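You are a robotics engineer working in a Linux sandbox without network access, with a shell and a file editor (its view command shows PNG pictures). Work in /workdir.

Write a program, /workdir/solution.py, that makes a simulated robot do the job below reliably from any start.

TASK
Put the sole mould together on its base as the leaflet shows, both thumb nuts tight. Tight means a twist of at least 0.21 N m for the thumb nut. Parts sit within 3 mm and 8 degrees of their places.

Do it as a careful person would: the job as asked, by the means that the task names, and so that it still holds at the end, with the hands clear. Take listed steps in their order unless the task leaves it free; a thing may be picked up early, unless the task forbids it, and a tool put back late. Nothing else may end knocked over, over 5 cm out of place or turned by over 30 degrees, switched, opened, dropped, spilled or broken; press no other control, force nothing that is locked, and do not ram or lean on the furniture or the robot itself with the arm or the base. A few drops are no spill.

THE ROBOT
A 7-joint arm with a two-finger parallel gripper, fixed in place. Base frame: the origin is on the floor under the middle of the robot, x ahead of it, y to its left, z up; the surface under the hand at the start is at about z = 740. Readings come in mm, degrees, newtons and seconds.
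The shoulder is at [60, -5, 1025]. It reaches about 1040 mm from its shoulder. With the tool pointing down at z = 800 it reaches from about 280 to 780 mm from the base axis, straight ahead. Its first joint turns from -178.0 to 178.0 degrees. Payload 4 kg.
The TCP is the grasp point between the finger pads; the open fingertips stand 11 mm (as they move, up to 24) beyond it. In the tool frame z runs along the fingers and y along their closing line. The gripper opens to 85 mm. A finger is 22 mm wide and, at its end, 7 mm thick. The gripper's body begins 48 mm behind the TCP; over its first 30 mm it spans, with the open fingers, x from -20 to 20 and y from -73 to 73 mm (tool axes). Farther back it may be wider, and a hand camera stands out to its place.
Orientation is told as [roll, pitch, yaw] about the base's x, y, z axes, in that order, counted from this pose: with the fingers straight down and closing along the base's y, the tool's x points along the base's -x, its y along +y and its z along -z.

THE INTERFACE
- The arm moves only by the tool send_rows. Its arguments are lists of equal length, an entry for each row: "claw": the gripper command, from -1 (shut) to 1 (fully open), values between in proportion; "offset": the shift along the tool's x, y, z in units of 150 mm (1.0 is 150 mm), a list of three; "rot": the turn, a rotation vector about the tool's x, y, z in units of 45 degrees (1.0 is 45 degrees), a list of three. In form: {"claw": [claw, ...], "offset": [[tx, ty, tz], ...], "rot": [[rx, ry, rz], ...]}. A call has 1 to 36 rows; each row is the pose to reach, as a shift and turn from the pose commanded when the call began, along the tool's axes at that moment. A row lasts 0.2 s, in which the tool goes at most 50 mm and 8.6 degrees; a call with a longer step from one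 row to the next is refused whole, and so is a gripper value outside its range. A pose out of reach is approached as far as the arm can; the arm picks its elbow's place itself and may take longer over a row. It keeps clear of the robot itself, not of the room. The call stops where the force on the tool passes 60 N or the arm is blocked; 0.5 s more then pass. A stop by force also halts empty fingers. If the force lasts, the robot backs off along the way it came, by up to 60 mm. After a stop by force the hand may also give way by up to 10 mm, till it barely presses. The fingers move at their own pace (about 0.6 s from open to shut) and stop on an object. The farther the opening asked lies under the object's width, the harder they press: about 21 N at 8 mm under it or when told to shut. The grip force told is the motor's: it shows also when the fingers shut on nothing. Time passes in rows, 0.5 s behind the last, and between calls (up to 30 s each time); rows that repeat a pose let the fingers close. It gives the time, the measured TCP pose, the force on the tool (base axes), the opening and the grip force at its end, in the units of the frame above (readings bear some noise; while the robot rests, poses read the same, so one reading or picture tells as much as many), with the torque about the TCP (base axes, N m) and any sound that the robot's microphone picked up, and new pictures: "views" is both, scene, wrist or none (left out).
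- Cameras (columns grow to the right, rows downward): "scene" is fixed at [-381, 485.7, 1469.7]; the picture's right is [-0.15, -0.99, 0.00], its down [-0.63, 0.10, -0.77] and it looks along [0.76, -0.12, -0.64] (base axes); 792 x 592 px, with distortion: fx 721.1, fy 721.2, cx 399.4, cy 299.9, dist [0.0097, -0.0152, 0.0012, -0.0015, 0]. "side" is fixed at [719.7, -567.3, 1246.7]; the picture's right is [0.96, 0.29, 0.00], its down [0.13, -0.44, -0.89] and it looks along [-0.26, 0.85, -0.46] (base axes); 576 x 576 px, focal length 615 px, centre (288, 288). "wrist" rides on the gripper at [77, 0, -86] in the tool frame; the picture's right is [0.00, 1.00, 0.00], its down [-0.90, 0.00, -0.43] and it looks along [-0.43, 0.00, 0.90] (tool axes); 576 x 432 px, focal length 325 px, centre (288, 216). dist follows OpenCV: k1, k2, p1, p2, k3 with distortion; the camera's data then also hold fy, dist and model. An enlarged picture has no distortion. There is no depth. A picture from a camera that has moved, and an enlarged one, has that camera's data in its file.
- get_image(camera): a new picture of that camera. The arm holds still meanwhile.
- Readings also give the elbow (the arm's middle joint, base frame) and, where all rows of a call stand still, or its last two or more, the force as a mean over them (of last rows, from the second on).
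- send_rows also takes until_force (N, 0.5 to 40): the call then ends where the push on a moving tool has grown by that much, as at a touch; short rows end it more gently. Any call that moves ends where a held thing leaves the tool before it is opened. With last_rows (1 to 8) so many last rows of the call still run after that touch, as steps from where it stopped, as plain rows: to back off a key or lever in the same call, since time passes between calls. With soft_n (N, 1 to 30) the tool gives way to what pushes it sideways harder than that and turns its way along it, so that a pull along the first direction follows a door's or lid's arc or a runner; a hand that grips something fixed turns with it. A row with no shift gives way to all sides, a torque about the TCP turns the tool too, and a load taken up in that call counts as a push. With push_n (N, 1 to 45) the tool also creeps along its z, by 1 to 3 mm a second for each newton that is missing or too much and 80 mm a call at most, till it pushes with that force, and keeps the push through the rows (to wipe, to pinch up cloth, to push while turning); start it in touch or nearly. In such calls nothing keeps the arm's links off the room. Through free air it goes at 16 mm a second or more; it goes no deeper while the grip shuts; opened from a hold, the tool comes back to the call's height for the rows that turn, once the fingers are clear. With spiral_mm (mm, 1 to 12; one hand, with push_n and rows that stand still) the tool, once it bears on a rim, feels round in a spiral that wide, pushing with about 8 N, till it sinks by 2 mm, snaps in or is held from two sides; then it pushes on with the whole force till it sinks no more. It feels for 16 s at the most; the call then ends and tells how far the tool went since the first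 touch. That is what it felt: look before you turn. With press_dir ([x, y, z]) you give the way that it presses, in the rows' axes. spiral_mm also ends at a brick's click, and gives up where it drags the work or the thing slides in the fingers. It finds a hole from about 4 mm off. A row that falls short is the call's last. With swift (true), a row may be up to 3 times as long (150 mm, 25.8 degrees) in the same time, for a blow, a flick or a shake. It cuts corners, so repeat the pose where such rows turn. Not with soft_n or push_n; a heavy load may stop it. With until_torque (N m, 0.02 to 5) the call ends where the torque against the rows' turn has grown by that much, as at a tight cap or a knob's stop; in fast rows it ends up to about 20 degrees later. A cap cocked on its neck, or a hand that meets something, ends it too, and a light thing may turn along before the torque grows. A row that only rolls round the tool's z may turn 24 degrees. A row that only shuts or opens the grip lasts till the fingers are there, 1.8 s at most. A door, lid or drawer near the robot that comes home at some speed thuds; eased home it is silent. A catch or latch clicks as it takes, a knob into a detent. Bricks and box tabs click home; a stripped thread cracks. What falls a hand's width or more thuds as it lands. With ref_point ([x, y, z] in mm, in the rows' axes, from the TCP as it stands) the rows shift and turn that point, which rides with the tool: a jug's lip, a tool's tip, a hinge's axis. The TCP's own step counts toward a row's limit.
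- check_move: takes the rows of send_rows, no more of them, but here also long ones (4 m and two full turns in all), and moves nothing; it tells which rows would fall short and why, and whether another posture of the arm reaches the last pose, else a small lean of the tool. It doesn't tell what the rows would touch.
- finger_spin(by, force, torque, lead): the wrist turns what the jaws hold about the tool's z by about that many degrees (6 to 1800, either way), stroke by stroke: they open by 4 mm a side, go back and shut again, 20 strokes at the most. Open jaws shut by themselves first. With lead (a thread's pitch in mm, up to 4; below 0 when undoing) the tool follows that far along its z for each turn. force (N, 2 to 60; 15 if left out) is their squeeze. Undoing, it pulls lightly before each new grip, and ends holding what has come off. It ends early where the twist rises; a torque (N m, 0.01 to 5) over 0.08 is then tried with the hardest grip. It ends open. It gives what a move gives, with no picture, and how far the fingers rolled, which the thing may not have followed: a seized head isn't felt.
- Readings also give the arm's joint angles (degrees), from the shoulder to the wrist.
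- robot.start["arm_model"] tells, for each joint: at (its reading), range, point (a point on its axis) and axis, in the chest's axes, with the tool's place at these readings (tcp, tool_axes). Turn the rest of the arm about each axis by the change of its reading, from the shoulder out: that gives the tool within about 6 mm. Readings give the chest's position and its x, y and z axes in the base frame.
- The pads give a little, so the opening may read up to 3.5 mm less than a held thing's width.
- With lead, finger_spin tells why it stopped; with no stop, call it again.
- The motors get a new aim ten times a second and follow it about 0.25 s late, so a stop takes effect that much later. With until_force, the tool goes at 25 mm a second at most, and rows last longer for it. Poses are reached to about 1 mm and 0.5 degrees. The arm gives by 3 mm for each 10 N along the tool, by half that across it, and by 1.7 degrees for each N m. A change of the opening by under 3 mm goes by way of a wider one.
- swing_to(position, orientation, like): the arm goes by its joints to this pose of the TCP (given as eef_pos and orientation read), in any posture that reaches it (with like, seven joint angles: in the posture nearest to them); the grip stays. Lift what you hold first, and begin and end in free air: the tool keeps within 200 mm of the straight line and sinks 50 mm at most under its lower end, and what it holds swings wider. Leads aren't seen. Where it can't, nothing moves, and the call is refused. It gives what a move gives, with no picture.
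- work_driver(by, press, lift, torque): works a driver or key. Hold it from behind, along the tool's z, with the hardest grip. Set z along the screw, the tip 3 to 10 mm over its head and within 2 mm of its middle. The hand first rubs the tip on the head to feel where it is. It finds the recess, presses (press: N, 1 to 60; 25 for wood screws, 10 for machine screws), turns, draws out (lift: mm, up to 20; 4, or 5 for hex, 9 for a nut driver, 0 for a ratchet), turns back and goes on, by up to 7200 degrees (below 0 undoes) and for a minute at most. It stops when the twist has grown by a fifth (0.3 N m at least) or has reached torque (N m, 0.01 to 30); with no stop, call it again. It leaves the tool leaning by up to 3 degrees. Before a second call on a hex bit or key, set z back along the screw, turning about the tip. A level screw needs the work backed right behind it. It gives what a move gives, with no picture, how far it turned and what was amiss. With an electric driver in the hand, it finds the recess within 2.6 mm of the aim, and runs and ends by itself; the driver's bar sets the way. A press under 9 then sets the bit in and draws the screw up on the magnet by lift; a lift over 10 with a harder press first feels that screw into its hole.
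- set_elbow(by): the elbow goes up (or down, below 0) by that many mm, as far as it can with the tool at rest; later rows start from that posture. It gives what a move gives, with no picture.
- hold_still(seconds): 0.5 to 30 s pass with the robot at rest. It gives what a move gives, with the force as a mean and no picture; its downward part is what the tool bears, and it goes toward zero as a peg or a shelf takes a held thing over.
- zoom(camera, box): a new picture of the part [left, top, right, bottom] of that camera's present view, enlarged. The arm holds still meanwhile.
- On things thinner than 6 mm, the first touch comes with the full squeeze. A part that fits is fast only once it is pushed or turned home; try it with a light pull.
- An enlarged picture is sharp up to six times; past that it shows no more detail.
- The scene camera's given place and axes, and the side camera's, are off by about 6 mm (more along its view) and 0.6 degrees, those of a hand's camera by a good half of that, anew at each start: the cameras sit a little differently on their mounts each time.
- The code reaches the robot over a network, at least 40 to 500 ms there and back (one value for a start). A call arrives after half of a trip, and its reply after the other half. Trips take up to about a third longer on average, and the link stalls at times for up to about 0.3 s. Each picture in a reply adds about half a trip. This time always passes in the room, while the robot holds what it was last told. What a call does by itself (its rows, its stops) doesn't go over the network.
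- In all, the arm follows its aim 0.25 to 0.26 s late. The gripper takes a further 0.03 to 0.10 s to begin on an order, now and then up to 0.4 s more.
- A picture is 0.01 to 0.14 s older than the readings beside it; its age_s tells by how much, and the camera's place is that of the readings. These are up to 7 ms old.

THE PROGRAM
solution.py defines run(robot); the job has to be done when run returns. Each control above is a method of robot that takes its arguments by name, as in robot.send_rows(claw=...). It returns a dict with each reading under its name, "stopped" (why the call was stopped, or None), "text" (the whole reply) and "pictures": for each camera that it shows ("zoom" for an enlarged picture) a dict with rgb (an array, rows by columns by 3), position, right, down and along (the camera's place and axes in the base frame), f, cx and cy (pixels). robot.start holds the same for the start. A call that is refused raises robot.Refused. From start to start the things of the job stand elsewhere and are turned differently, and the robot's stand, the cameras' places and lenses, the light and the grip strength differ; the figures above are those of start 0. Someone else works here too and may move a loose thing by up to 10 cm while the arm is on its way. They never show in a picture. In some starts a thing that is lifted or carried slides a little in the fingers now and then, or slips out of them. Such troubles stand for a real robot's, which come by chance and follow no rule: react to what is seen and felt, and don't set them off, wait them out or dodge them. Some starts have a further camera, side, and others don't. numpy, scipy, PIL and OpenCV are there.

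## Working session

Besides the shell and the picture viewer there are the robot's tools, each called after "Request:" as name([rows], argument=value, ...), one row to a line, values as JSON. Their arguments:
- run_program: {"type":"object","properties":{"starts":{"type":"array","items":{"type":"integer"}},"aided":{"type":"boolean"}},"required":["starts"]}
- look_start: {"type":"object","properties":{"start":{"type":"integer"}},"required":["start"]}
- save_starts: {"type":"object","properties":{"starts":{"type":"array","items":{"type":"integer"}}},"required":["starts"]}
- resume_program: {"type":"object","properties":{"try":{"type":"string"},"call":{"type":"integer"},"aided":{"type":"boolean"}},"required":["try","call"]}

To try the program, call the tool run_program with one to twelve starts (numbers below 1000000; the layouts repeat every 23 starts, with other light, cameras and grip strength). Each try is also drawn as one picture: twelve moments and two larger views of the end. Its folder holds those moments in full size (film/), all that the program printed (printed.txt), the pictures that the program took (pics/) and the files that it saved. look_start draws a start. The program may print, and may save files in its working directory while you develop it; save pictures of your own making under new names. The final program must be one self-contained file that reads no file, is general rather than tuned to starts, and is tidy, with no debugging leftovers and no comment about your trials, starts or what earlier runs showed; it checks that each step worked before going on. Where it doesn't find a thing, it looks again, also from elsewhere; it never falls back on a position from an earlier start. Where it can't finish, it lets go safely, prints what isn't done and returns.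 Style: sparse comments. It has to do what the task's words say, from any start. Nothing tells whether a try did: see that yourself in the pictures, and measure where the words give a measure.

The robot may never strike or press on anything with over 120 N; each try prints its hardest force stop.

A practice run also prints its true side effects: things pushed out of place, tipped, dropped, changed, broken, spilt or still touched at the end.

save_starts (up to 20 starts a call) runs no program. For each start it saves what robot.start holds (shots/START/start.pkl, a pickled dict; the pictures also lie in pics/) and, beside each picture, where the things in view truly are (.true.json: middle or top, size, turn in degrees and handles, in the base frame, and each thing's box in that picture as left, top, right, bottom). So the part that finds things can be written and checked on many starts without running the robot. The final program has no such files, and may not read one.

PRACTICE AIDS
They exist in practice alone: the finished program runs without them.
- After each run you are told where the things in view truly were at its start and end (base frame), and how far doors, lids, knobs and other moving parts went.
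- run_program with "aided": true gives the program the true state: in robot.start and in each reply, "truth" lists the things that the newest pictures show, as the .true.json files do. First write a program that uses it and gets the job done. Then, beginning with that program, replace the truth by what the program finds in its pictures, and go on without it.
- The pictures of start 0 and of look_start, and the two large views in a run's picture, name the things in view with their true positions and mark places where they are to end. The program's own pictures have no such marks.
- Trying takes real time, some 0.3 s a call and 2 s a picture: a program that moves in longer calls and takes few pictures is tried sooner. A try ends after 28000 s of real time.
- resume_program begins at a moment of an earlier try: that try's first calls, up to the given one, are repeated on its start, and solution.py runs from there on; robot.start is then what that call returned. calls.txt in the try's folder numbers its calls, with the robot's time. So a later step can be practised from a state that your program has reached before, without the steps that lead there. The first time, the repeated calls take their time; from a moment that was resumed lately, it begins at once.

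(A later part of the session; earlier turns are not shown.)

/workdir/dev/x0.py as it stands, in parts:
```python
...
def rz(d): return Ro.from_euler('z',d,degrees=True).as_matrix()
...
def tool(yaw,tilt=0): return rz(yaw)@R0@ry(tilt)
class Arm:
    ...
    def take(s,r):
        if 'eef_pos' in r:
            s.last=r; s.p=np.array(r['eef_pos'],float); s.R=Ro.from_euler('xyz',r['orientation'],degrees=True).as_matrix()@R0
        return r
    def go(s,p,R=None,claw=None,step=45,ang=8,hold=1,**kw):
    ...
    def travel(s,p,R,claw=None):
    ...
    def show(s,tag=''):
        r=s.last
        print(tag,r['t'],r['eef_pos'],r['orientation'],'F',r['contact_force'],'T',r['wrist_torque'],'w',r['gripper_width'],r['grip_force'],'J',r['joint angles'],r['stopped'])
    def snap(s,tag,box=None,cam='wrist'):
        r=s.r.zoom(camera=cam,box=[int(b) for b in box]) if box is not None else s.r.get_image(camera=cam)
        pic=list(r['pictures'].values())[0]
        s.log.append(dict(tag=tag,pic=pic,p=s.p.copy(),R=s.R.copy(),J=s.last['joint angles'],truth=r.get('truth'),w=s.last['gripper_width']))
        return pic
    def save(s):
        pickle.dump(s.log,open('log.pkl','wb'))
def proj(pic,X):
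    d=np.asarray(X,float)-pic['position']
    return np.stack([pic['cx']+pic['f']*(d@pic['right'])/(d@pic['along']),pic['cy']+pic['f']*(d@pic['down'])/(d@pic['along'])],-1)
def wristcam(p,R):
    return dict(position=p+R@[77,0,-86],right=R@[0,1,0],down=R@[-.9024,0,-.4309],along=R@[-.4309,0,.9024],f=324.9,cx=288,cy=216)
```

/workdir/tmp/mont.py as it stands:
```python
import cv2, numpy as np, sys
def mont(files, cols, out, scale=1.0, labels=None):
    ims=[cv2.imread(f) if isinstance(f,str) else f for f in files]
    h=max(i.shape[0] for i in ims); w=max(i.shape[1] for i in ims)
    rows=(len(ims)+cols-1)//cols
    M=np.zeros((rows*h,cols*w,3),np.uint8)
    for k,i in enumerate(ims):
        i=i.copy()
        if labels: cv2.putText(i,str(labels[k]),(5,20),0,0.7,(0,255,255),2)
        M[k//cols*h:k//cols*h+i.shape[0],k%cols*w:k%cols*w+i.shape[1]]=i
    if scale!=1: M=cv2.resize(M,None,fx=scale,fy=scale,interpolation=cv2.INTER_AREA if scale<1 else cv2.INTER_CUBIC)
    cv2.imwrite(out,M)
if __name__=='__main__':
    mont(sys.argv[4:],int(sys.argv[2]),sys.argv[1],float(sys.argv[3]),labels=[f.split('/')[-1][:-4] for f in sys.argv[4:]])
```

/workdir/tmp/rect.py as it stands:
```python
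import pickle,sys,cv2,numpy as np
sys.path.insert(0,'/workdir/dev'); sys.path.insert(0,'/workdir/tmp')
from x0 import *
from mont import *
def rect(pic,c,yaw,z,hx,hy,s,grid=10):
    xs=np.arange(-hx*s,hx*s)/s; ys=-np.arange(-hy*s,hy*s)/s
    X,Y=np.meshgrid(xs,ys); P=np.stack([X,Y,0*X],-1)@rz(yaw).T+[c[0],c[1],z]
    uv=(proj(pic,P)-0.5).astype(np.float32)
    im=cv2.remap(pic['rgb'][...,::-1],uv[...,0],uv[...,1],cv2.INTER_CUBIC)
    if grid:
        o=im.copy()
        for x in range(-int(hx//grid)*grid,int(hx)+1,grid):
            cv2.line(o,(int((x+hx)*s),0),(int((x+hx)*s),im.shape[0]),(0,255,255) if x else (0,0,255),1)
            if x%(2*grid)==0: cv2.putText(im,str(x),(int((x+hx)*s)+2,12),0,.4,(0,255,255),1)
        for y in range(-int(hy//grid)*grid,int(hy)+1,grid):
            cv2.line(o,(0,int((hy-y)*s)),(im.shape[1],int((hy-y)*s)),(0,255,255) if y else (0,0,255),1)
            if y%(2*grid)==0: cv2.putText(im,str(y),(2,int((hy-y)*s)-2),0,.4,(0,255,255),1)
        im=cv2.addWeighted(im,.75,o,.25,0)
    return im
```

View /workdir/tmp/a.png

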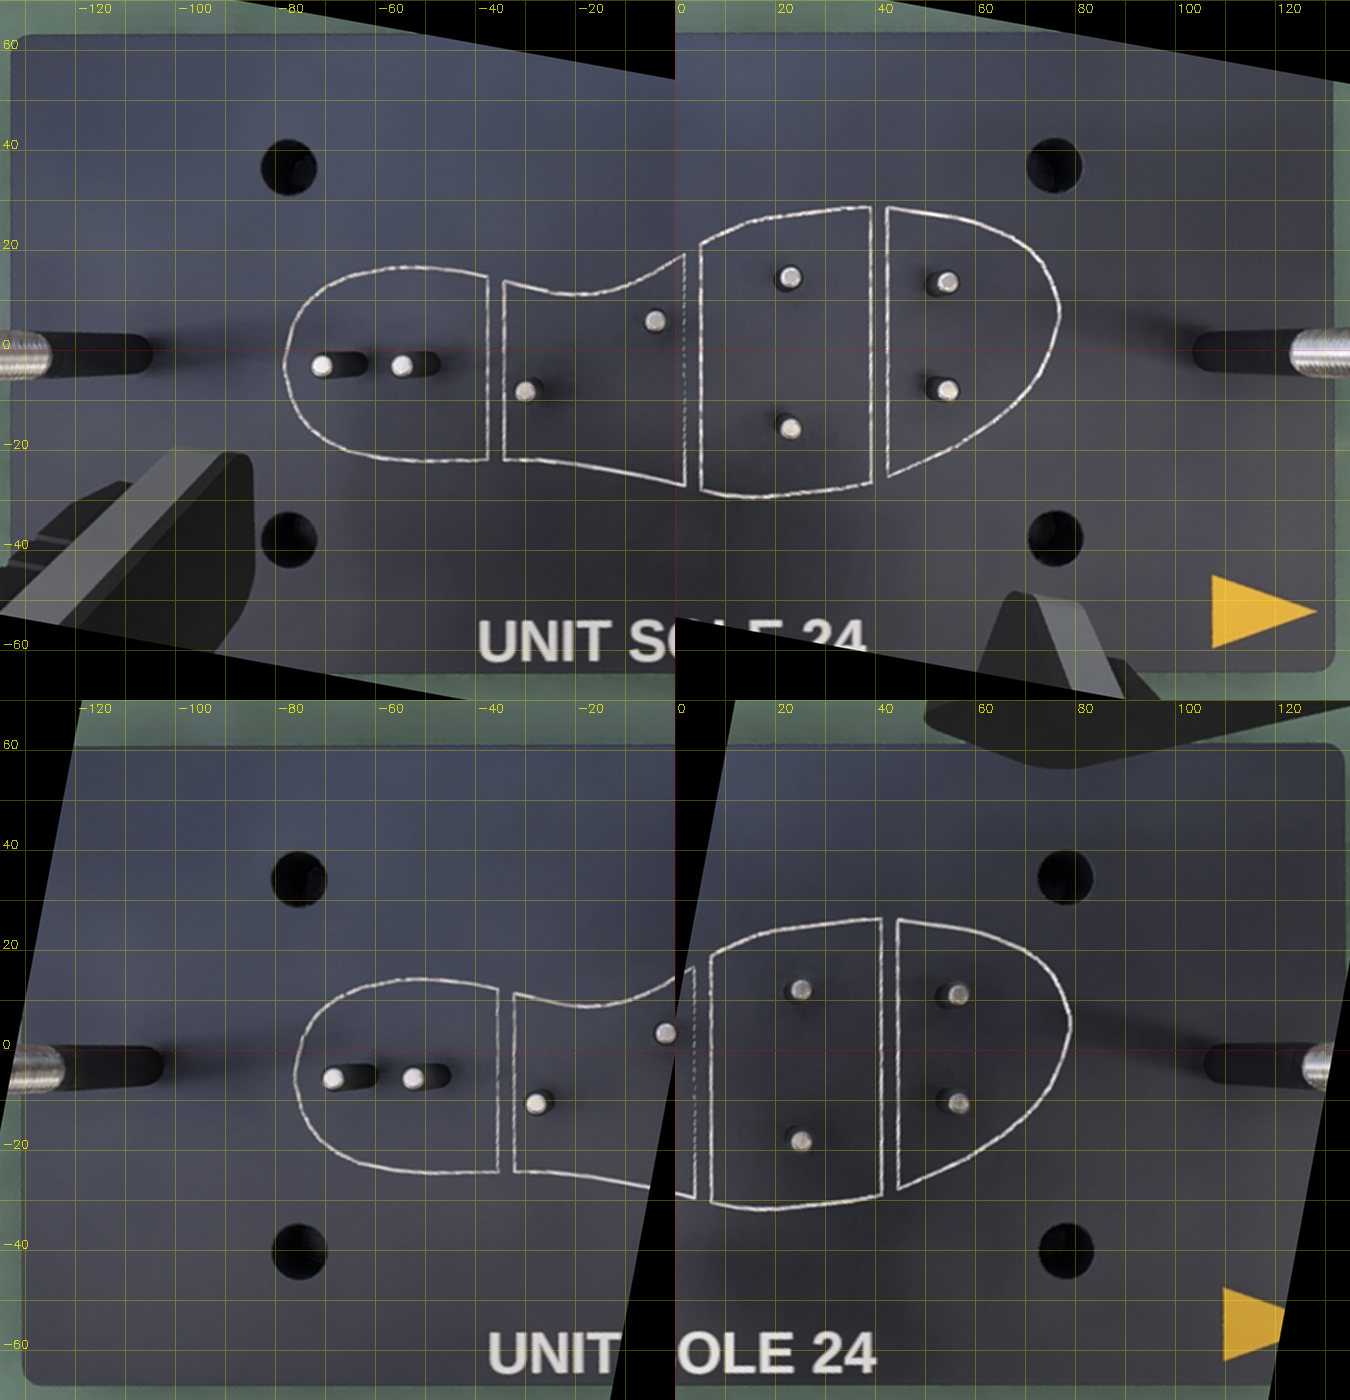

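```bash
cd /workdir; cat > tmp/edge.py <<'E'
from rect import *
from scipy.optimize import least_squares
def circle(x,y,z,r,n=32):
    t=np.arange(n)*2*np.pi/n
    return np.c_[x+r*np.cos(t),y+r*np.sin(t),z+0*t], np.c_[-np.sin(t),np.cos(t),0*t]
def line(a,b,z,step=2,trim=1):
    a=np.array(a,float);b=np.array(b,float);l=np.linalg.norm(b-a);n=max(2,int(l/step))
    t=np.linspace(trim/l,1-trim/l,n)[:,None]
    return np.c_[a+(b-a)*t,z+0*t], np.tile(np.r_[(b-a)/l,0],(n,1))
def cat(L): return np.vstack([l[0] for l in L]),np.vstack([l[1] for l in L])
def prep(pic,sig=0.8):
    if 'im' not in pic: pic['im']=cv2.GaussianBlur(np.sqrt(pic['rgb'].astype(np.float32)+4)*16,(0,0),sig)
    return pic['im']
def search(pic,P,T,L,thr=2.0,pol=None):
    im=prep(pic); uv=proj(pic,P); t=proj(pic,P+0.01*T)-uv; t/=np.linalg.norm(t,axis=1)[:,None]
    n=np.c_[-t[:,1],t[:,0]]
    s=np.arange(-L-1,L+1.01,.5)
    prof=0
    for k in (-1,0,1):
        g=(uv[:,None]+n[:,None]*s[None,:,None]+k*t[:,None]-.5).astype(np.float32)
        prof=prof+cv2.remap(im,g[...,0],g[...,1],cv2.INTER_LINEAR,borderMode=cv2.BORDER_REPLICATE)/3
    d=(prof[:,2:]-prof[:,:-2]); G=np.linalg.norm(d,axis=2)/1.73; s=s[1:-1]
    if pol is not None: G=np.where((pol[:,None]*d.sum(2)>=0),G,0)
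    pk=(G[:,1:-1]>=G[:,:-2])&(G[:,1:-1]>G[:,2:])
    sc=np.where(pk,np.sqrt(G[:,1:-1])*np.exp(-.5*(s[1:-1]/L)**2),0)
    k=sc.argmax(1)+1; i=np.arange(len(k)); a,b,c=G[i,k-1],G[i,k],G[i,k+1]
    off=s[k]+.25*(a-c)/np.minimum(a-2*b+c,-1e-6)
    H,W=im.shape[:2]
    ok=(b>thr)&(sc.max(1)>0)&(uv[:,0]>L)&(uv[:,0]<W-L)&(uv[:,1]>L)&(uv[:,1]<H-L)
    return uv+n*off[:,None],n,ok
def xf(v,P): return P@Ro.from_rotvec(v[3:6]).as_matrix().T+v[:3]
def fit(pics,P,T,v,Ls=(16,10,6,3,2),free=[0,1,2,3,4,5],pol=None):
    v=np.array(v,float)
    for L in Ls:
        R=Ro.from_rotvec(v[3:6]).as_matrix()
        S=[search(p,xf(v,P),T@R.T,L,pol=pol) for p in pics]
        def res(u):
            w=v.copy(); w[free]=u; X=xf(w,P)
            return np.concatenate([((proj(p,X)-q)*n).sum(1)[ok] for p,(q,n,ok) in zip(pics,S)])
        o=least_squares(res,v[free],loss='cauchy',f_scale=L/5,x_scale=np.array([1,1,1,.01,.01,.01])[free]); v[free]=o.x
    return v,o.fun
def draw(pic,P,s=2):
    im=cv2.resize(pic['rgb'][...,::-1],None,fx=s,fy=s,interpolation=cv2.INTER_CUBIC)
    for u in proj(pic,P)*s-.5:
        if abs(u).max()<5000: cv2.circle(im,(int(u[0]*16),int(u[1]*16)),16,(0,0,255),-1,cv2.LINE_AA,4)
    return im
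E
cd tmp; cat > cal.py <<'E'
from edge import *
L=pickle.load(open('../runs/005_start0/log.pkl','rb'))
B=[l for l in L if l['tag'].startswith('base')]
def model(g):
    hx,hy,r,ax0,ax1,ay,ah=g
    return cat([circle(sx*hx,sy*hy,0,r) for sx in(-1,1) for sy in(-1,1)]+[line((-124,s*62),(124,s*62),0,4) for s in(-1,1)]+[line((s*128,-58),(s*128,58),0,4) for s in(-1,1)]+
      [line((ax0,ay+ah),(ax0,ay-ah),0,1),line((ax0,ay+ah),(ax1,ay),0,1),line((ax0,ay-ah),(ax1,ay),0,1)])
g=[74,36,5.4,104,124,-50,7]
P,T=model(g)
V=[]
for i in range(0,len(B),3):
    v,r=fit([B[i]['pic']],P,T,[472,315,763,0,0,np.radians(-42)],(8,6,4,3),[0,1,2,5])
    v,r=fit([b['pic'] for b in B[i+1:i+3]],P,T,v,(6,4,3,2))
    v2,r2=fit([B[i]['pic']],P,T,v,(3,2))
    print(v[:3],np.degrees(v[3:]),len(r),np.median(abs(r)).round(2),v2[:3]-v[:3]); V.append(v)
pickle.dump(V,open('V.pkl','wb'))
for mode in ('cam','tcp'):
    def res(u):
        out=[]
        for i,v in enumerate(V):
            b=B[3*i+1];p=b['pic']; C=np.c_[p['right'],p['down'],p['along']]
            Rv=Ro.from_rotvec(v[3:]).as_matrix(); Q=np.array([[x,y,0] for x in(-74,74) for y in (-36,36)])
            Xc=(xf(v,Q)-p['position'])@C
            pos=p['position']
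            if mode=='tcp':
                w=wristcam(b['p'],b['R']); pos=w['position']; C=np.c_[w['right'],w['down'],w['along']]
            X=xf(u[:6],Xc)@C.T+pos
            out.append(X-xf(np.r_[u[6:9],0,0,u[9]],Q))
        return np.ravel(out)
    o=least_squares(res,[0,0,0,0,0,0,472,315,760,np.radians(-42)])
    print(mode,o.x[:3],np.degrees(o.x[3:6]),o.x[6:9],np.degrees(o.x[9]),o.fun.std()); print(o.fun.reshape(-1,4,3).mean(1).T)
E
python3 cal.py
```

```text
[471.23 315.16 764.76] [ -0.29   0.04 -41.88] 298 0.19 [0.26 0.   0.04]
[472.62 316.3  764.43] [  0.08  -0.16 -41.85] 317 0.35 [ 0.03 -0.12 -0.06]
[469.69 313.56 764.35] [ -0.57  -0.04 -41.98] 326 0.26 [ 0.04  0.01 -0.23]
[471.15 312.1  764.93] [ -0.31  -0.14 -41.89] 298 0.19 [ 0.13 -0.05 -0.07]
[474.29 314.58 764.79] [ -0.22   0.03 -41.9 ] 299 0.18 [ 0.1   0.05 -0.08]
[475.54 313.26 764.2 ] [  0.02  -0.12 -41.92] 269 0.16 [ 0.01  0.03 -0.02]
[474.41 311.14 764.3 ] [ -0.18  -0.22 -41.96] 258 0.26 [ 0.07 -0.   -0.08]
[470.55 311.27 764.76] [ -0.38  -0.08 -41.95] 289 0.23 [-0.16 -0.13  0.19]
[473.5  317.01 763.9 ] [  0.01  -0.01 -41.9 ] 361 0.25 [-0.13  0.23 -0.15]
[470.68 314.55 764.88] [ -0.19  -0.1  -41.89] 286 0.23 [-0.08 -0.09 -0.14]
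[474.22 315.5  764.65] [  0.04  -0.18 -41.91] 316 0.2 [0.18 0.11 0.26]
cam [2.22 0.09 4.52] [ 0.05 -0.    0.12] [472.65 313.38 760.32] -42.03066928032563 0.19946712442600278
[[-0.04 -0.2  -0.07  0.22 -0.1   0.01  0.06 -0.13 -0.05  0.07  0.23]
 [ 0.03 -0.02  0.02  0.09 -0.19  0.02  0.06 -0.01  0.14 -0.21  0.07]
 [-0.09  0.05 -0.11  0.08 -0.05 -0.25 -0.18  0.33  0.08  0.18 -0.05]]
tcp [1.81 0.26 5.01] [ 0.12  0.1  -0.01] [472.41 314.71 759.39] -41.91080802646133 0.24540837284320036
[[-0.12 -0.1   0.01  0.25  0.26 -0.15 -0.05 -0.23 -0.2   0.19  0.12]
 [-0.02  0.02  0.04  0.04  0.07 -0.41  0.25 -0.17  0.04 -0.06  0.19]
 [-0.4  -0.13 -0.05 -0.03  0.43 -0.4  -0.35  0.47  0.18 -0.07  0.35]]
```

```bash
cd /workdir/tmp; cat > geo1.py <<'E'
from edge import *
L=pickle.load(open('../runs/005_start0/log.pkl','rb'))
B=[l for l in L if l['tag'].startswith('base')]
V=pickle.load(open('V.pkl','rb'))
for b in B[::3]:
    p=b['pic']; w=wristcam(b['p'],b['R'])
    print(Ro.from_matrix(np.c_[w['right'],w['down'],w['along']].T@np.c_[p['right'],p['down'],p['along']]).as_rotvec(degrees=True), b['p']+b['R']@[76.7,0,-86.5]-p['position'])
def local(p,v):
    R=Ro.from_rotvec(v[3:]).as_matrix(); q=dict(p)
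    q['position']=R.T@(p['position']-v[:3])
    for k in('right','down','along'): q[k]=R.T@p[k]
    return q
pics=[local(B[3*i+k]['pic'],V[i]) for i in range(len(V)) for k in (1,2)]
def fitc(c,Ls=(6,4,3,2,2),pol=None):
    c=np.array(c,float)
    for L in Ls:
        P,T=circle(*c); S=[search(p,P,T,L,4,None if pol is None else np.full(len(P),pol)) for p in pics]
        o=least_squares(lambda u:np.concatenate([((proj(p,circle(*u)[0])-q)*n).sum(1)[ok] for p,(q,n,ok) in zip(pics,S)]),c,loss='cauchy',f_scale=L/6); c=o.x
    return c,len(o.fun),np.median(abs(o.fun)).round(2)
if __name__=='__main__':
  for sx in(-1,1):
    for sy in (-1,1): print('hole',*fitc([74*sx,36*sy,0,5.4]))
  for c in ([-61,-2,20,1.7],[-47,-2,20,1.7],[-27,-7.5,10,1.7],[-3.5,6,10,1.7],[21.5,14,10,1.7],[21.5,-14,10,1.7],[50.5,13,10,1.7],[50.5,-7,10,1.7],[-105,0,52,3.2],[105,0,52,3.2]):
    print('dowel',*fitc(c))
  ims=[rect(pics[i],(0,0),0,0,135,70,5) for i in (0,1)]; ims[0][:,675:]=ims[1][:,675:]; cv2.imwrite('a.png',ims[0])
E
python3 geo1.py
```

```text
[-0.02  0.17  0.01] [-0.28  0.44 -0.23]
[-0.03  0.14  0.02] [-0.    0.8  -0.07]
[-0.09 -0.05 -0.07] [0.02 0.92 0.23]
[-0.03 -0.07 -0.09] [ 0.05  0.58 -0.22]
[0.17 0.09 0.  ] [-0.25  1.31  0.37]
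[ 0.13 -0.   -0.06] [-0.35  0.77 -0.3 ]
[ 0.11 -0.07 -0.1 ] [-0.1   1.27 -0.3 ]
[-0.02 -0.08 -0.03] [-0.06  0.69  0.27]
[0.01 0.1  0.04] [-0.1   0.97  0.1 ]
[-0.08  0.05 -0.03] [ 0.04  0.67 -0.1 ]
[0.1  0.17 0.02] [-0.35  0.71  0.3 ]
hole [-74.04 -36.08   0.     5.32] 352 0.22
hole [-74.05  36.    -0.02   5.33] 352 0.29
hole [ 74.02 -36.06  -0.1    5.3 ] 352 0.25
hole [74.06 36.03 -0.02  5.31] 352 0.26
dowel [-61.04  -2.17  18.71   1.78] 351 0.28
dowel [-47.05  -2.16  18.64   1.78] 352 0.24
dowel [-27.01  -7.12   8.66   1.78] 429 0.24
dowel [-2.99  5.9   8.62  1.78] 577 0.22
dowel [22.04 13.91  8.66  1.79] 484 0.19
dowel [ 22.02 -14.12   8.59   1.79] 452 0.21
dowel [51.05 12.91  8.69  1.8 ] 352 0.2
dowel [51.04 -7.11  8.66  1.81] 352 0.24
dowel [-104.11   -0.12   51.97    3.04] 174 0.26
dowel [104.22  -0.05  51.97   3.02] 216 0.24
```

```bash
cd /workdir/tmp; cat > geo2.py <<'E'
from edge import *
L=pickle.load(open('../runs/004_start0/log.pkl','rb'))
def corr(p):
    C=np.c_[p['right'],p['down'],p['along']]; q=dict(p)
    q['position']=p['position']+C@[2.22,0.09,4.52]
    C=C@Ro.from_rotvec(np.radians([.05,0,.12])).as_matrix(); q['right'],q['down'],q['along']=C.T
    return q
for l in L: l['pic']=corr(l['pic'])
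parts={'toe':(1,(609,-53),49,752),'heel':(24,(589,480),-133,752),'ball':(26,(471,513),-175,752),'waist':(33,(208,365),-139,752),'core':(22,(345,234),76,749),'washer':(8,(627,58),-56,771),'bush':(15,(493,132),55,766),'plug':(45,(114,651),-97,761)}
if __name__=='__main__':
    ims=[rect(L[i]['pic'],c,y,z,32,32,7) for i,c,y,z in parts.values()]
    mont(ims,4,'a.png',1,list(parts))
    def multi(idx,c,y,z,hx,hy,s):
        A=[rect(L[i]['pic'],c,y,z,hx,hy,s,0) for i in idx]; g=rect(L[idx[0]]['pic'],c,y,z,hx,hy,s); 
        out=A[0].copy()
        for a in A[1:]:
            m=cv2.erode((a.max(2)>0).astype(np.uint8),np.ones((7,7)))>0; out[m]=a[m]
        return cv2.add(out,cv2.subtract(g,A[0]))
    ims=[multi(range(27,32),(364,679),-80,764,125,32,5),multi(range(34,39),(231,495),112,764,125,32,5),multi(range(9,14),(780,207),150,750,125,55,5),multi(range(2,7),(680,35),-56,756,125,55,5)]
    cv2.imwrite('b.png',np.vstack(ims))
E
python3 geo2.py
```

```text
(no output)
```

View /workdir/tmp/a.png

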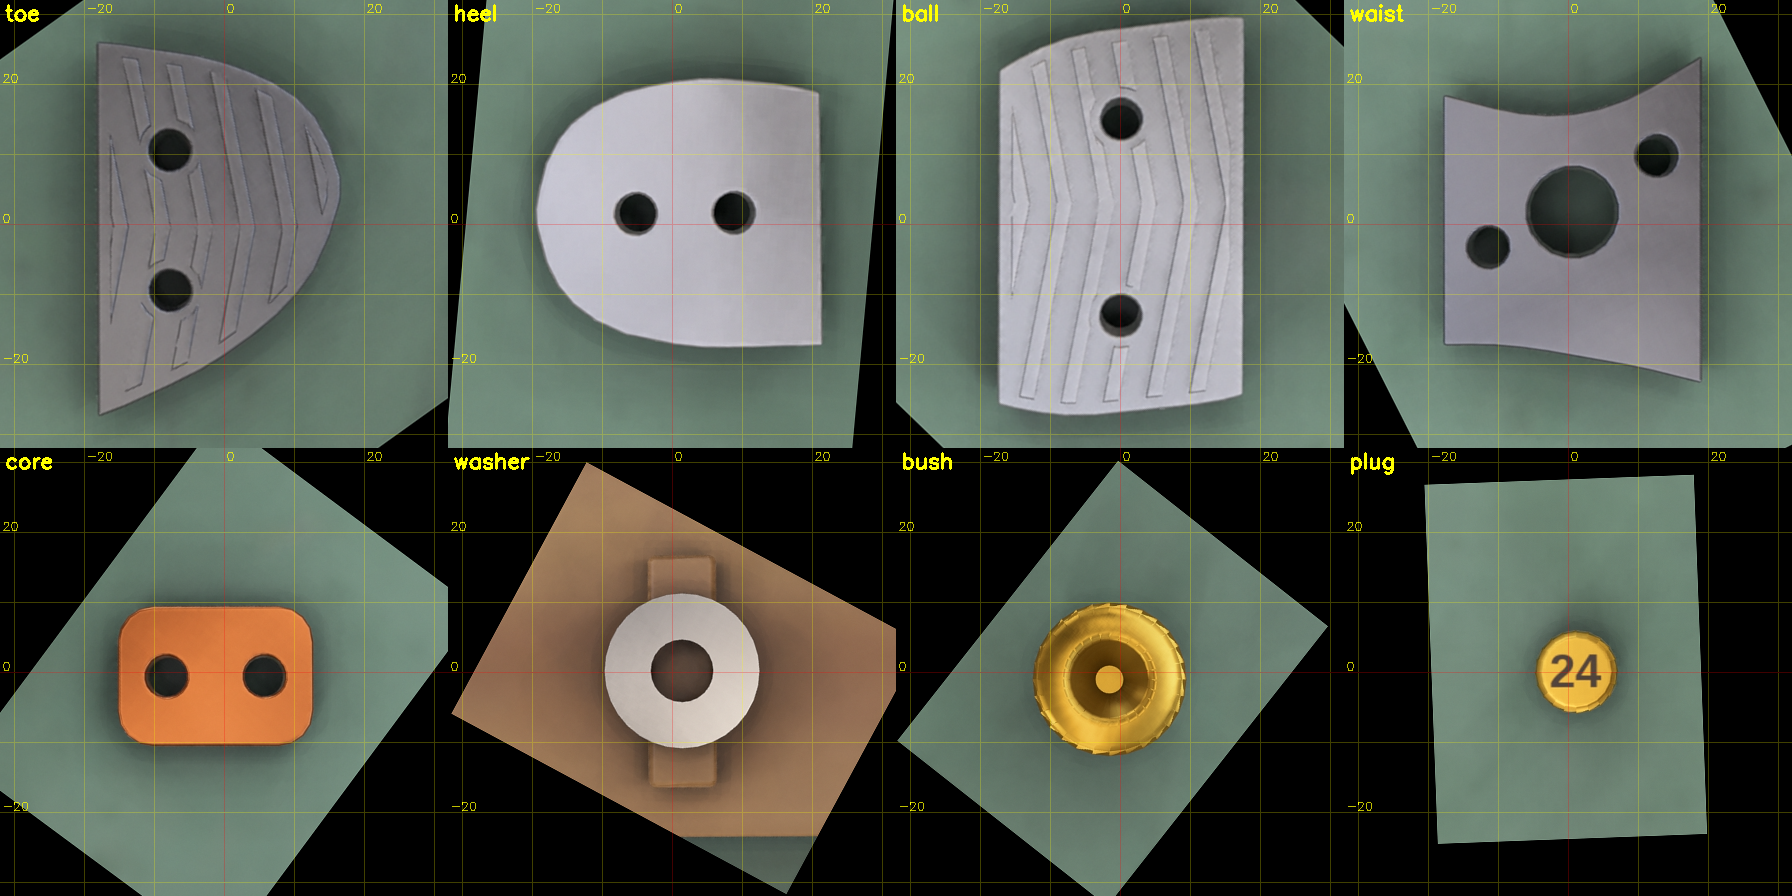

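View /workdir/tmp/b.png

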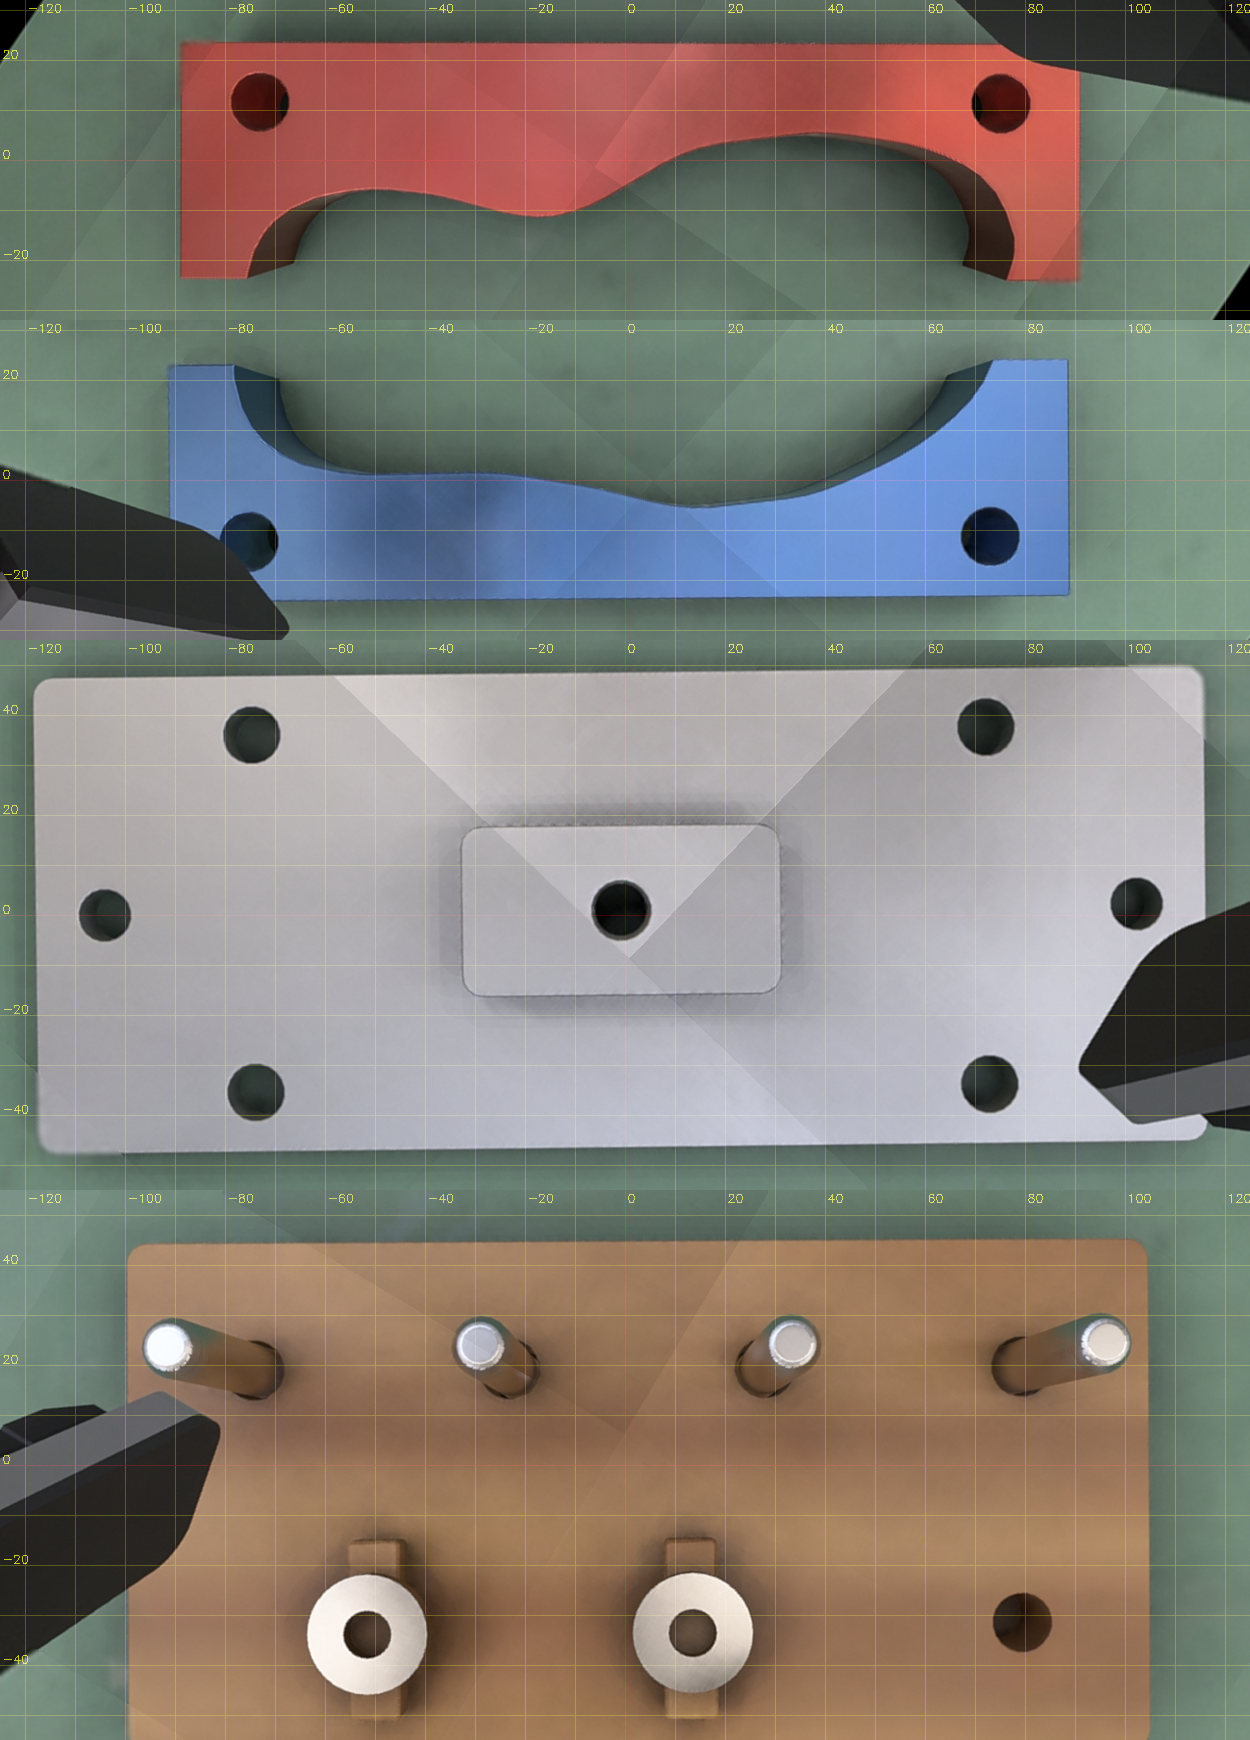

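```bash
cd /workdir/tmp; cat > geo3.py <<'E'
from geo2 import *
H={'heel':([(-61,-2,3),(-47,-2,3)],(-55.5,-3.5)),'waist':([(-27,-7,3),(-3,6,3)],(-15.5,-3.7)),'ball':([(22,14,3),(22,-14,3)],(22,-1)),'toe':([(51,13,3),(51,-7,3)],(58.8,2.3)),'core':([(-61,-2,3),(-47,-2,3)],(-52.7,-1.4))}
out={}
def fitc(pics,c,free=[0,1,3]):
    c=np.array(c,float)
    for Lh in (8,5,3,2):
        P,T=circle(*c); S=[search(p,P,T,Lh,3) for p in pics]
        def res(u):
            w=c.copy();w[free]=u
            return np.concatenate([((proj(p,circle(*w)[0])-q)*n).sum(1)[ok] for p,(q,n,ok) in zip(pics,S)])
        c[free]=least_squares(res,c[free],loss='cauchy',f_scale=Lh/6).x
    return c
def local(p,v):
    R=Ro.from_rotvec(v[3:]).as_matrix(); q=dict(p)
    q['position']=R.T@(p['position']-v[:3])
    for k in('right','down','along'): q[k]=R.T@p[k]
    return q
def ground(pic,uv,z):
    d=pic['along']+pic['right']*(uv[:,:1]-pic['cx'])/pic['f']+pic['down']*(uv[:,1:]-pic['cy'])/pic['f']
    return pic['position']+d*(z-pic['position'][2])/d[:,2:]
def outline(pics,mask,s,hx,hy,eps=0.1):
    cs,_=cv2.findContours(mask.astype(np.uint8),cv2.RETR_EXTERNAL,cv2.CHAIN_APPROX_NONE)
    c=max(cs,key=len)[:,0].astype(float); c=np.c_[c[:,0]/s-hx,hy-c[:,1]/s]
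    return c
for name,(holes,off) in H.items():
    i,c,y,z=parts[name]; pic=L[i]['pic']
    P,T=cat([circle(x,yy,0,r) for x,yy,r in holes])
    v=np.r_[np.r_[c,z]-rz(y)@np.r_[off,0],0,0,np.radians(y)]
    v,r=fit([pic],P,T,v,(8,5,3,2),[0,1,5]); q=local(pic,v)
    print(name,v,[fitc([q],[x,yy,0,r]) for x,yy,r in holes])
    if name=='waist': print(fitc([q],[-15,-2,0,6.5]))
    s=20;im=rect(q,off,0,0,32,32,s,0).astype(np.float32)
    g=(im[...,1]-(im[...,0]+im[...,2])/2)/(im.sum(2)/3+5)
    m=(cv2.GaussianBlur(g,(0,0),1.5)<0.07)&(im.sum(2)>0) if name!='core' else im[...,2]-im[...,1]>35
    C=outline(0,m,s,32,32)+off
    C=C[::6]; T=np.roll(C,-1,0)-np.roll(C,1,0); T/=np.linalg.norm(T,axis=1)[:,None]
    uv,n,ok=search(q,np.c_[C,0*C[:,0]],np.c_[T,0*C[:,0]],4)
    C=ground(q,uv,0)[:,:2]
    A=cv2.approxPolyDP(C.astype(np.float32)[:,None],0.12,True)[:,0]
    print(np.round(A.astype(float),1).tolist())
for name,idx,c,y,sy,ch in (('red',range(27,32),(364,679),-80,1,2),('blue',range(34,39),(231,495),112,-1,0)):
    pics=[L[i]['pic'] for i in idx]
    P,T=cat([circle(x,36*sy,0,5.8) for x in(-74,74)]+[line((-88,48*sy),(88,48*sy),0)])
    v=np.r_[np.r_[c,764]-rz(y)@[0,24*sy,0],0,0,np.radians(y)]
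    v,r=fit(pics[1:],P,T,v,(14,8,5,3,2),[0,1,5]); Q=[local(p,v) for p in pics]
    print(name,v,[fitc(Q[1:],[x,36*sy,0,5.8]) for x in(-74,74)])
    s=10; im=rect(Q[0],(0,24*sy),0,0,100,32,s,0).astype(np.float32)
    m=(im[...,ch]-im[...,1]>25)&(im[...,ch]>125)
    C=outline(0,m,s,100,32)+(0,24*sy); C=C[::10]
    T=np.roll(C,-1,0)-np.roll(C,1,0); T/=np.linalg.norm(T,axis=1)[:,None]
    D=np.full(C.shape,np.nan)
    for q in Q[1:]:
        uv,n,ok=search(q,np.c_[C,0*C[:,0]],np.c_[T,0*C[:,0]],4)
        D[ok]=ground(q,uv,0)[ok,:2]
    D=D[~np.isnan(D[:,0])]
    A=cv2.approxPolyDP(D.astype(np.float32)[:,None],0.2,True)[:,0]
    print(np.round(A.astype(float),1).tolist())
pics=[L[i]['pic'] for i in range(10,14)]
P,T=cat([circle(x,y,0,5.8) for x in(-74,74) for y in(-36,36)]+[circle(x,0,0,5.2) for x in(-104,104)])
v,r=fit(pics,P,T,[779,208,748,0,0,np.radians(150.5)],(14,8,5,3,2),[0,1,2,5]); print('lid',v)
Q=[local(p,v) for p in pics]
print([fitc(Q,c) for c in ([74,36,0,5.8],[-74,-36,0,5.8],[104,0,0,5.2],[-104,0,0,5.2],[0,0,16,5.5])])
E
python3 geo3.py
cd ..; cat > dev/e3.py <<'E'
def run(robot):
    a=Arm(robot)
    def look(tag,c,roll,tilt,dist,size):
        c=np.array(c,float); az=np.degrees(np.arctan2(c[1],c[0]-60))
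        R=tool(az+180+roll,tilt); al=R@[-.4309,0,.9024]
        p=c-al*dist-R@[77,0,-86]; p[2]=max(p[2],835)
        a.travel(p,R); a.go(p,R,hold=2); a.show(tag)
        uv=proj(wristcam(a.p,a.R),c); h=max(36,size*325/dist*.6)
        uv=np.clip(uv,[h*4/3,h],[576-h*4/3,432-h])
        a.snap(tag,[uv[0]-h*4/3,uv[1]-h,uv[0]+h*4/3,uv[1]+h])
    a.travel(a.p,tool(25+180))
    for roll,tilt in((0,25),(90,-20),(-90,-20),(-30,-25)):
        look('rack',(680,35,770),roll,tilt,260,200)
    for roll,tilt in((60,-25),(-60,-25)):
        look('washer',(627,58,765),roll,tilt,200,40)
        look('pin',(655,107,775),roll,tilt,200,50)
        look('bush',(493,132,753),roll,tilt,200,40)
        look('lid',(780,207,753),roll*1.3,tilt,230,80)
    for roll,tilt in((0,25),(80,-25),(-80,-25)):
        look('plug',(114,651,750),roll,tilt,200,30)
        look('nut',(128,576,748),roll,tilt,200,40)
    p=np.array([500,-50,900.])
    for claw,yaw in ((1,190),(0,190),(-1,190),(1,100),(0,100),(-.5,100),(-1,100)):
        a.travel(p,tool(yaw),claw); a.go(p,tool(yaw),hold=4); a.show()
        uv=proj(robot.start['pictures']['side'],p+[0,0,90]); a.snap('hand',[max(0,uv[0]-150),max(0,uv[1]-150),uv[0]+150,uv[1]+150],'side')
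        a.snap('fingers')
    for d in ([100,0,0],[0,30,0],[2,0,0],[.5,0,0],[0,.3,0],[0,0,-.4],[0,0,-30]):
        q=a.p+d; a.go(q,tool(100),hold=0); print(d,a.p-q,a.last['t'],a.last['orientation'])
        for k in range(3):
            a.take(robot.hold_still(seconds=.5)); print('   ',a.p-q,a.last['t'],a.last['orientation'],a.last['contact_force'])
    a.save()
E
cat dev/x0.py dev/e3.py > solution.py
```

```text
heel [553.94 436.39 752.     0.     0.    -2.31] [array([-61.15,  -1.96,   0.  ,   2.97]), array([-46.92,  -1.97,   0.  ,   2.98])]
[[-70.4, 10.7], [-72.1, 8.6], [-73.7, 5.6], [-74.8, 1.8], [-75.2, -1.5], [-75.1, -3.5], [-73.8, -8.6], [-72.3, -11.9], [-69.9, -14.8], [-66.9, -17.1], [-62.8, -19.0], [-55.6, -20.6], [-49.3, -21.1], [-35.0, -20.9], [-34.8, -20.7], [-34.6, 10.7], [-34.7, 14.6], [-35.0, 15.1], [-37.3, 15.8], [-40.9, 16.5], [-48.4, 17.3], [-51.8, 17.3], [-54.7, 17.0], [-59.2, 16.2], [-62.5, 15.4], [-67.0, 13.4], [-69.4, 11.6]]
waist [198.66 351.8  752.     0.     0.    -2.43] [array([-27.14,  -7.1 ,   0.  ,   3.09]), array([-2.97,  6.04,  0.  ,  2.99])]
[-15.1   -2.06   0.     6.6 ]
[[3.3, 19.9], [2.9, 20.1], [2.6, 20.0], [2.5, 19.4], [-3.8, 15.7], [-7.3, 13.9], [-11.1, 12.6], [-15.0, 11.8], [-19.0, 11.6], [-22.5, 11.9], [-33.3, 14.3], [-33.4, 8.3], [-33.3, -20.7], [-32.9, -20.9], [-26.3, -20.9], [-18.8, -21.8], [-7.7, -23.7], [3.0, -26.1], [3.0, 18.3], [3.4, 18.6]]
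ball [492.89 513.84 752.     0.     0.    -3.06] [array([21.97, 14.14,  0.  ,  2.96]), array([ 21.98, -14.06,   0.  ,   3.02])]
[[39.0, 28.5], [36.7, 28.6], [32.8, 28.4], [18.4, 26.6], [13.9, 25.5], [10.3, 24.1], [7.1, 22.5], [4.7, 20.9], [4.6, 17.7], [4.5, -21.6], [4.6, -26.1], [5.0, -26.7], [10.6, -27.9], [13.8, -28.2], [18.3, -28.2], [33.0, -26.6], [36.6, -26.0], [39.2, -25.2], [39.4, -22.0], [39.4, 27.6], [39.3, 28.1]]
toe [572.41 -99.05 752.     0.     0.     0.86] [array([51.  , 13.02,  0.  ,  3.01]), array([51.01, -7.04,  0.  ,  3.02])]
[[65.7, 22.6], [60.6, 24.8], [55.2, 26.3], [44.1, 28.0], [41.1, 28.2], [41.0, 28.0], [40.9, -24.6], [45.0, -23.1], [51.0, -20.4], [55.1, -18.3], [58.9, -16.0], [62.4, -13.5], [65.9, -10.6], [68.8, -7.6], [71.5, -3.9], [73.7, 1.1], [74.8, 4.7], [75.2, 6.5], [75.2, 9.1], [73.7, 13.9], [71.8, 17.4], [69.2, 20.3]]
core [356.09 285.58 749.     0.     0.     1.33] [array([-61.05,  -2.09,   0.  ,   3.09]), array([-47.02,  -2.15,   0.  ,   3.12])]
[[-67.1, 5.4], [-67.0, 4.9], [-67.3, 4.4], [-67.5, 3.5], [-67.8, 3.2], [-67.8, -7.3], [-67.5, -9.0], [-66.5, -10.5], [-65.0, -11.5], [-62.9, -11.9], [-45.0, -11.9], [-42.9, -11.4], [-41.7, -10.6], [-40.7, -9.2], [-40.2, -6.8], [-40.3, 2.8], [-40.7, 4.8], [-41.5, 6.0], [-43.0, 7.1], [-45.3, 7.7], [-62.9, 7.7], [-65.3, 7.1], [-66.5, 6.3]]
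red [339.96 673.84 764.     0.     0.    -1.4 ] [array([-74.1 ,  36.07,   0.  ,   5.78]), array([74.1 , 36.09,  0.  ,  5.83])]
[[-89.8, 37.5], [-90.0, 34.5], [-89.8, 33.5], [-90.0, 30.5], [-89.8, 29.5], [-90.0, 28.5], [-90.0, 15.5], [-89.8, 14.5], [-90.0, 13.5], [-90.0, 1.4], [-89.2, 0.8], [-77.2, 0.7], [-76.5, 1.5], [-75.0, 6.6], [-72.6, 10.6], [-71.0, 12.3], [-68.1, 14.5], [-62.1, 17.1], [-56.1, 18.2], [-48.1, 18.6], [-38.1, 17.4], [-23.1, 13.7], [-19.1, 13.3], [-15.1, 13.5], [-11.2, 14.4], [-8.2, 15.6], [6.8, 24.3], [12.9, 26.9], [17.9, 28.1], [32.9, 29.6], [34.9, 30.2], [39.9, 30.3], [42.9, 30.0], [55.9, 27.9], [62.9, 25.6], [67.0, 23.7], [69.9, 21.7], [73.4, 17.8], [75.0, 14.8], [76.7, 9.8], [76.7, 5.8], [75.6, 1.8], [75.6, 0.6], [80.8, 0.6], [89.9, 14.2], [89.8, 40.2], [90.1, 42.5], [80.8, 44.4], [76.8, 46.1], [73.8, 48.0], [-82.0, 48.1]]
blue [208.78 484.6  764.     0.     0.     1.96] [array([-74.23, -36.3 ,   0.  ,   5.85]), array([ 74.07, -36.21,   0.  ,   5.79])]
[[89.6, -1.4], [87.6, -0.9], [76.6, -0.9], [74.8, -1.3], [72.9, -5.3], [70.8, -8.3], [67.2, -12.1], [64.4, -14.5], [56.4, -19.8], [44.3, -25.5], [39.3, -27.2], [33.3, -28.5], [17.2, -30.2], [10.2, -29.6], [-2.8, -26.6], [-3.7, -26.0], [-4.8, -26.1], [-22.8, -23.2], [-29.9, -22.9], [-51.8, -23.1], [-55.8, -22.6], [-62.8, -21.1], [-65.8, -19.8], [-70.7, -16.4], [-73.3, -13.5], [-75.4, -9.5], [-76.7, -4.5], [-77.0, -1.5], [-77.8, -1.0], [-87.8, -1.1], [-89.9, -2.9], [-89.9, -30.9], [-89.3, -31.7], [-84.3, -33.5], [-80.4, -35.7], [-78.3, -32.1], [-76.3, -30.8], [-73.3, -30.4], [-71.3, -31.1], [-70.3, -31.9], [-68.9, -33.9], [-68.6, -34.9], [-68.5, -36.9], [-68.9, -38.9], [-70.4, -40.7], [-74.1, -42.7], [-70.2, -47.6], [-69.2, -48.0], [86.7, -47.9], [88.8, -48.3], [89.6, -46.4]]
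lid [780.23 205.53 748.21   0.     0.     2.63]
[array([74.03, 36.  ,  0.  ,  5.69]), array([-73.96, -36.02,   0.  ,   5.7 ]), array([104.01,   0.  ,   0.  ,   5.19]), array([-104.01,    0.  ,    0.  ,    5.2 ]), array([ 0.07, -0.08, 16.  ,  5.57])]
```

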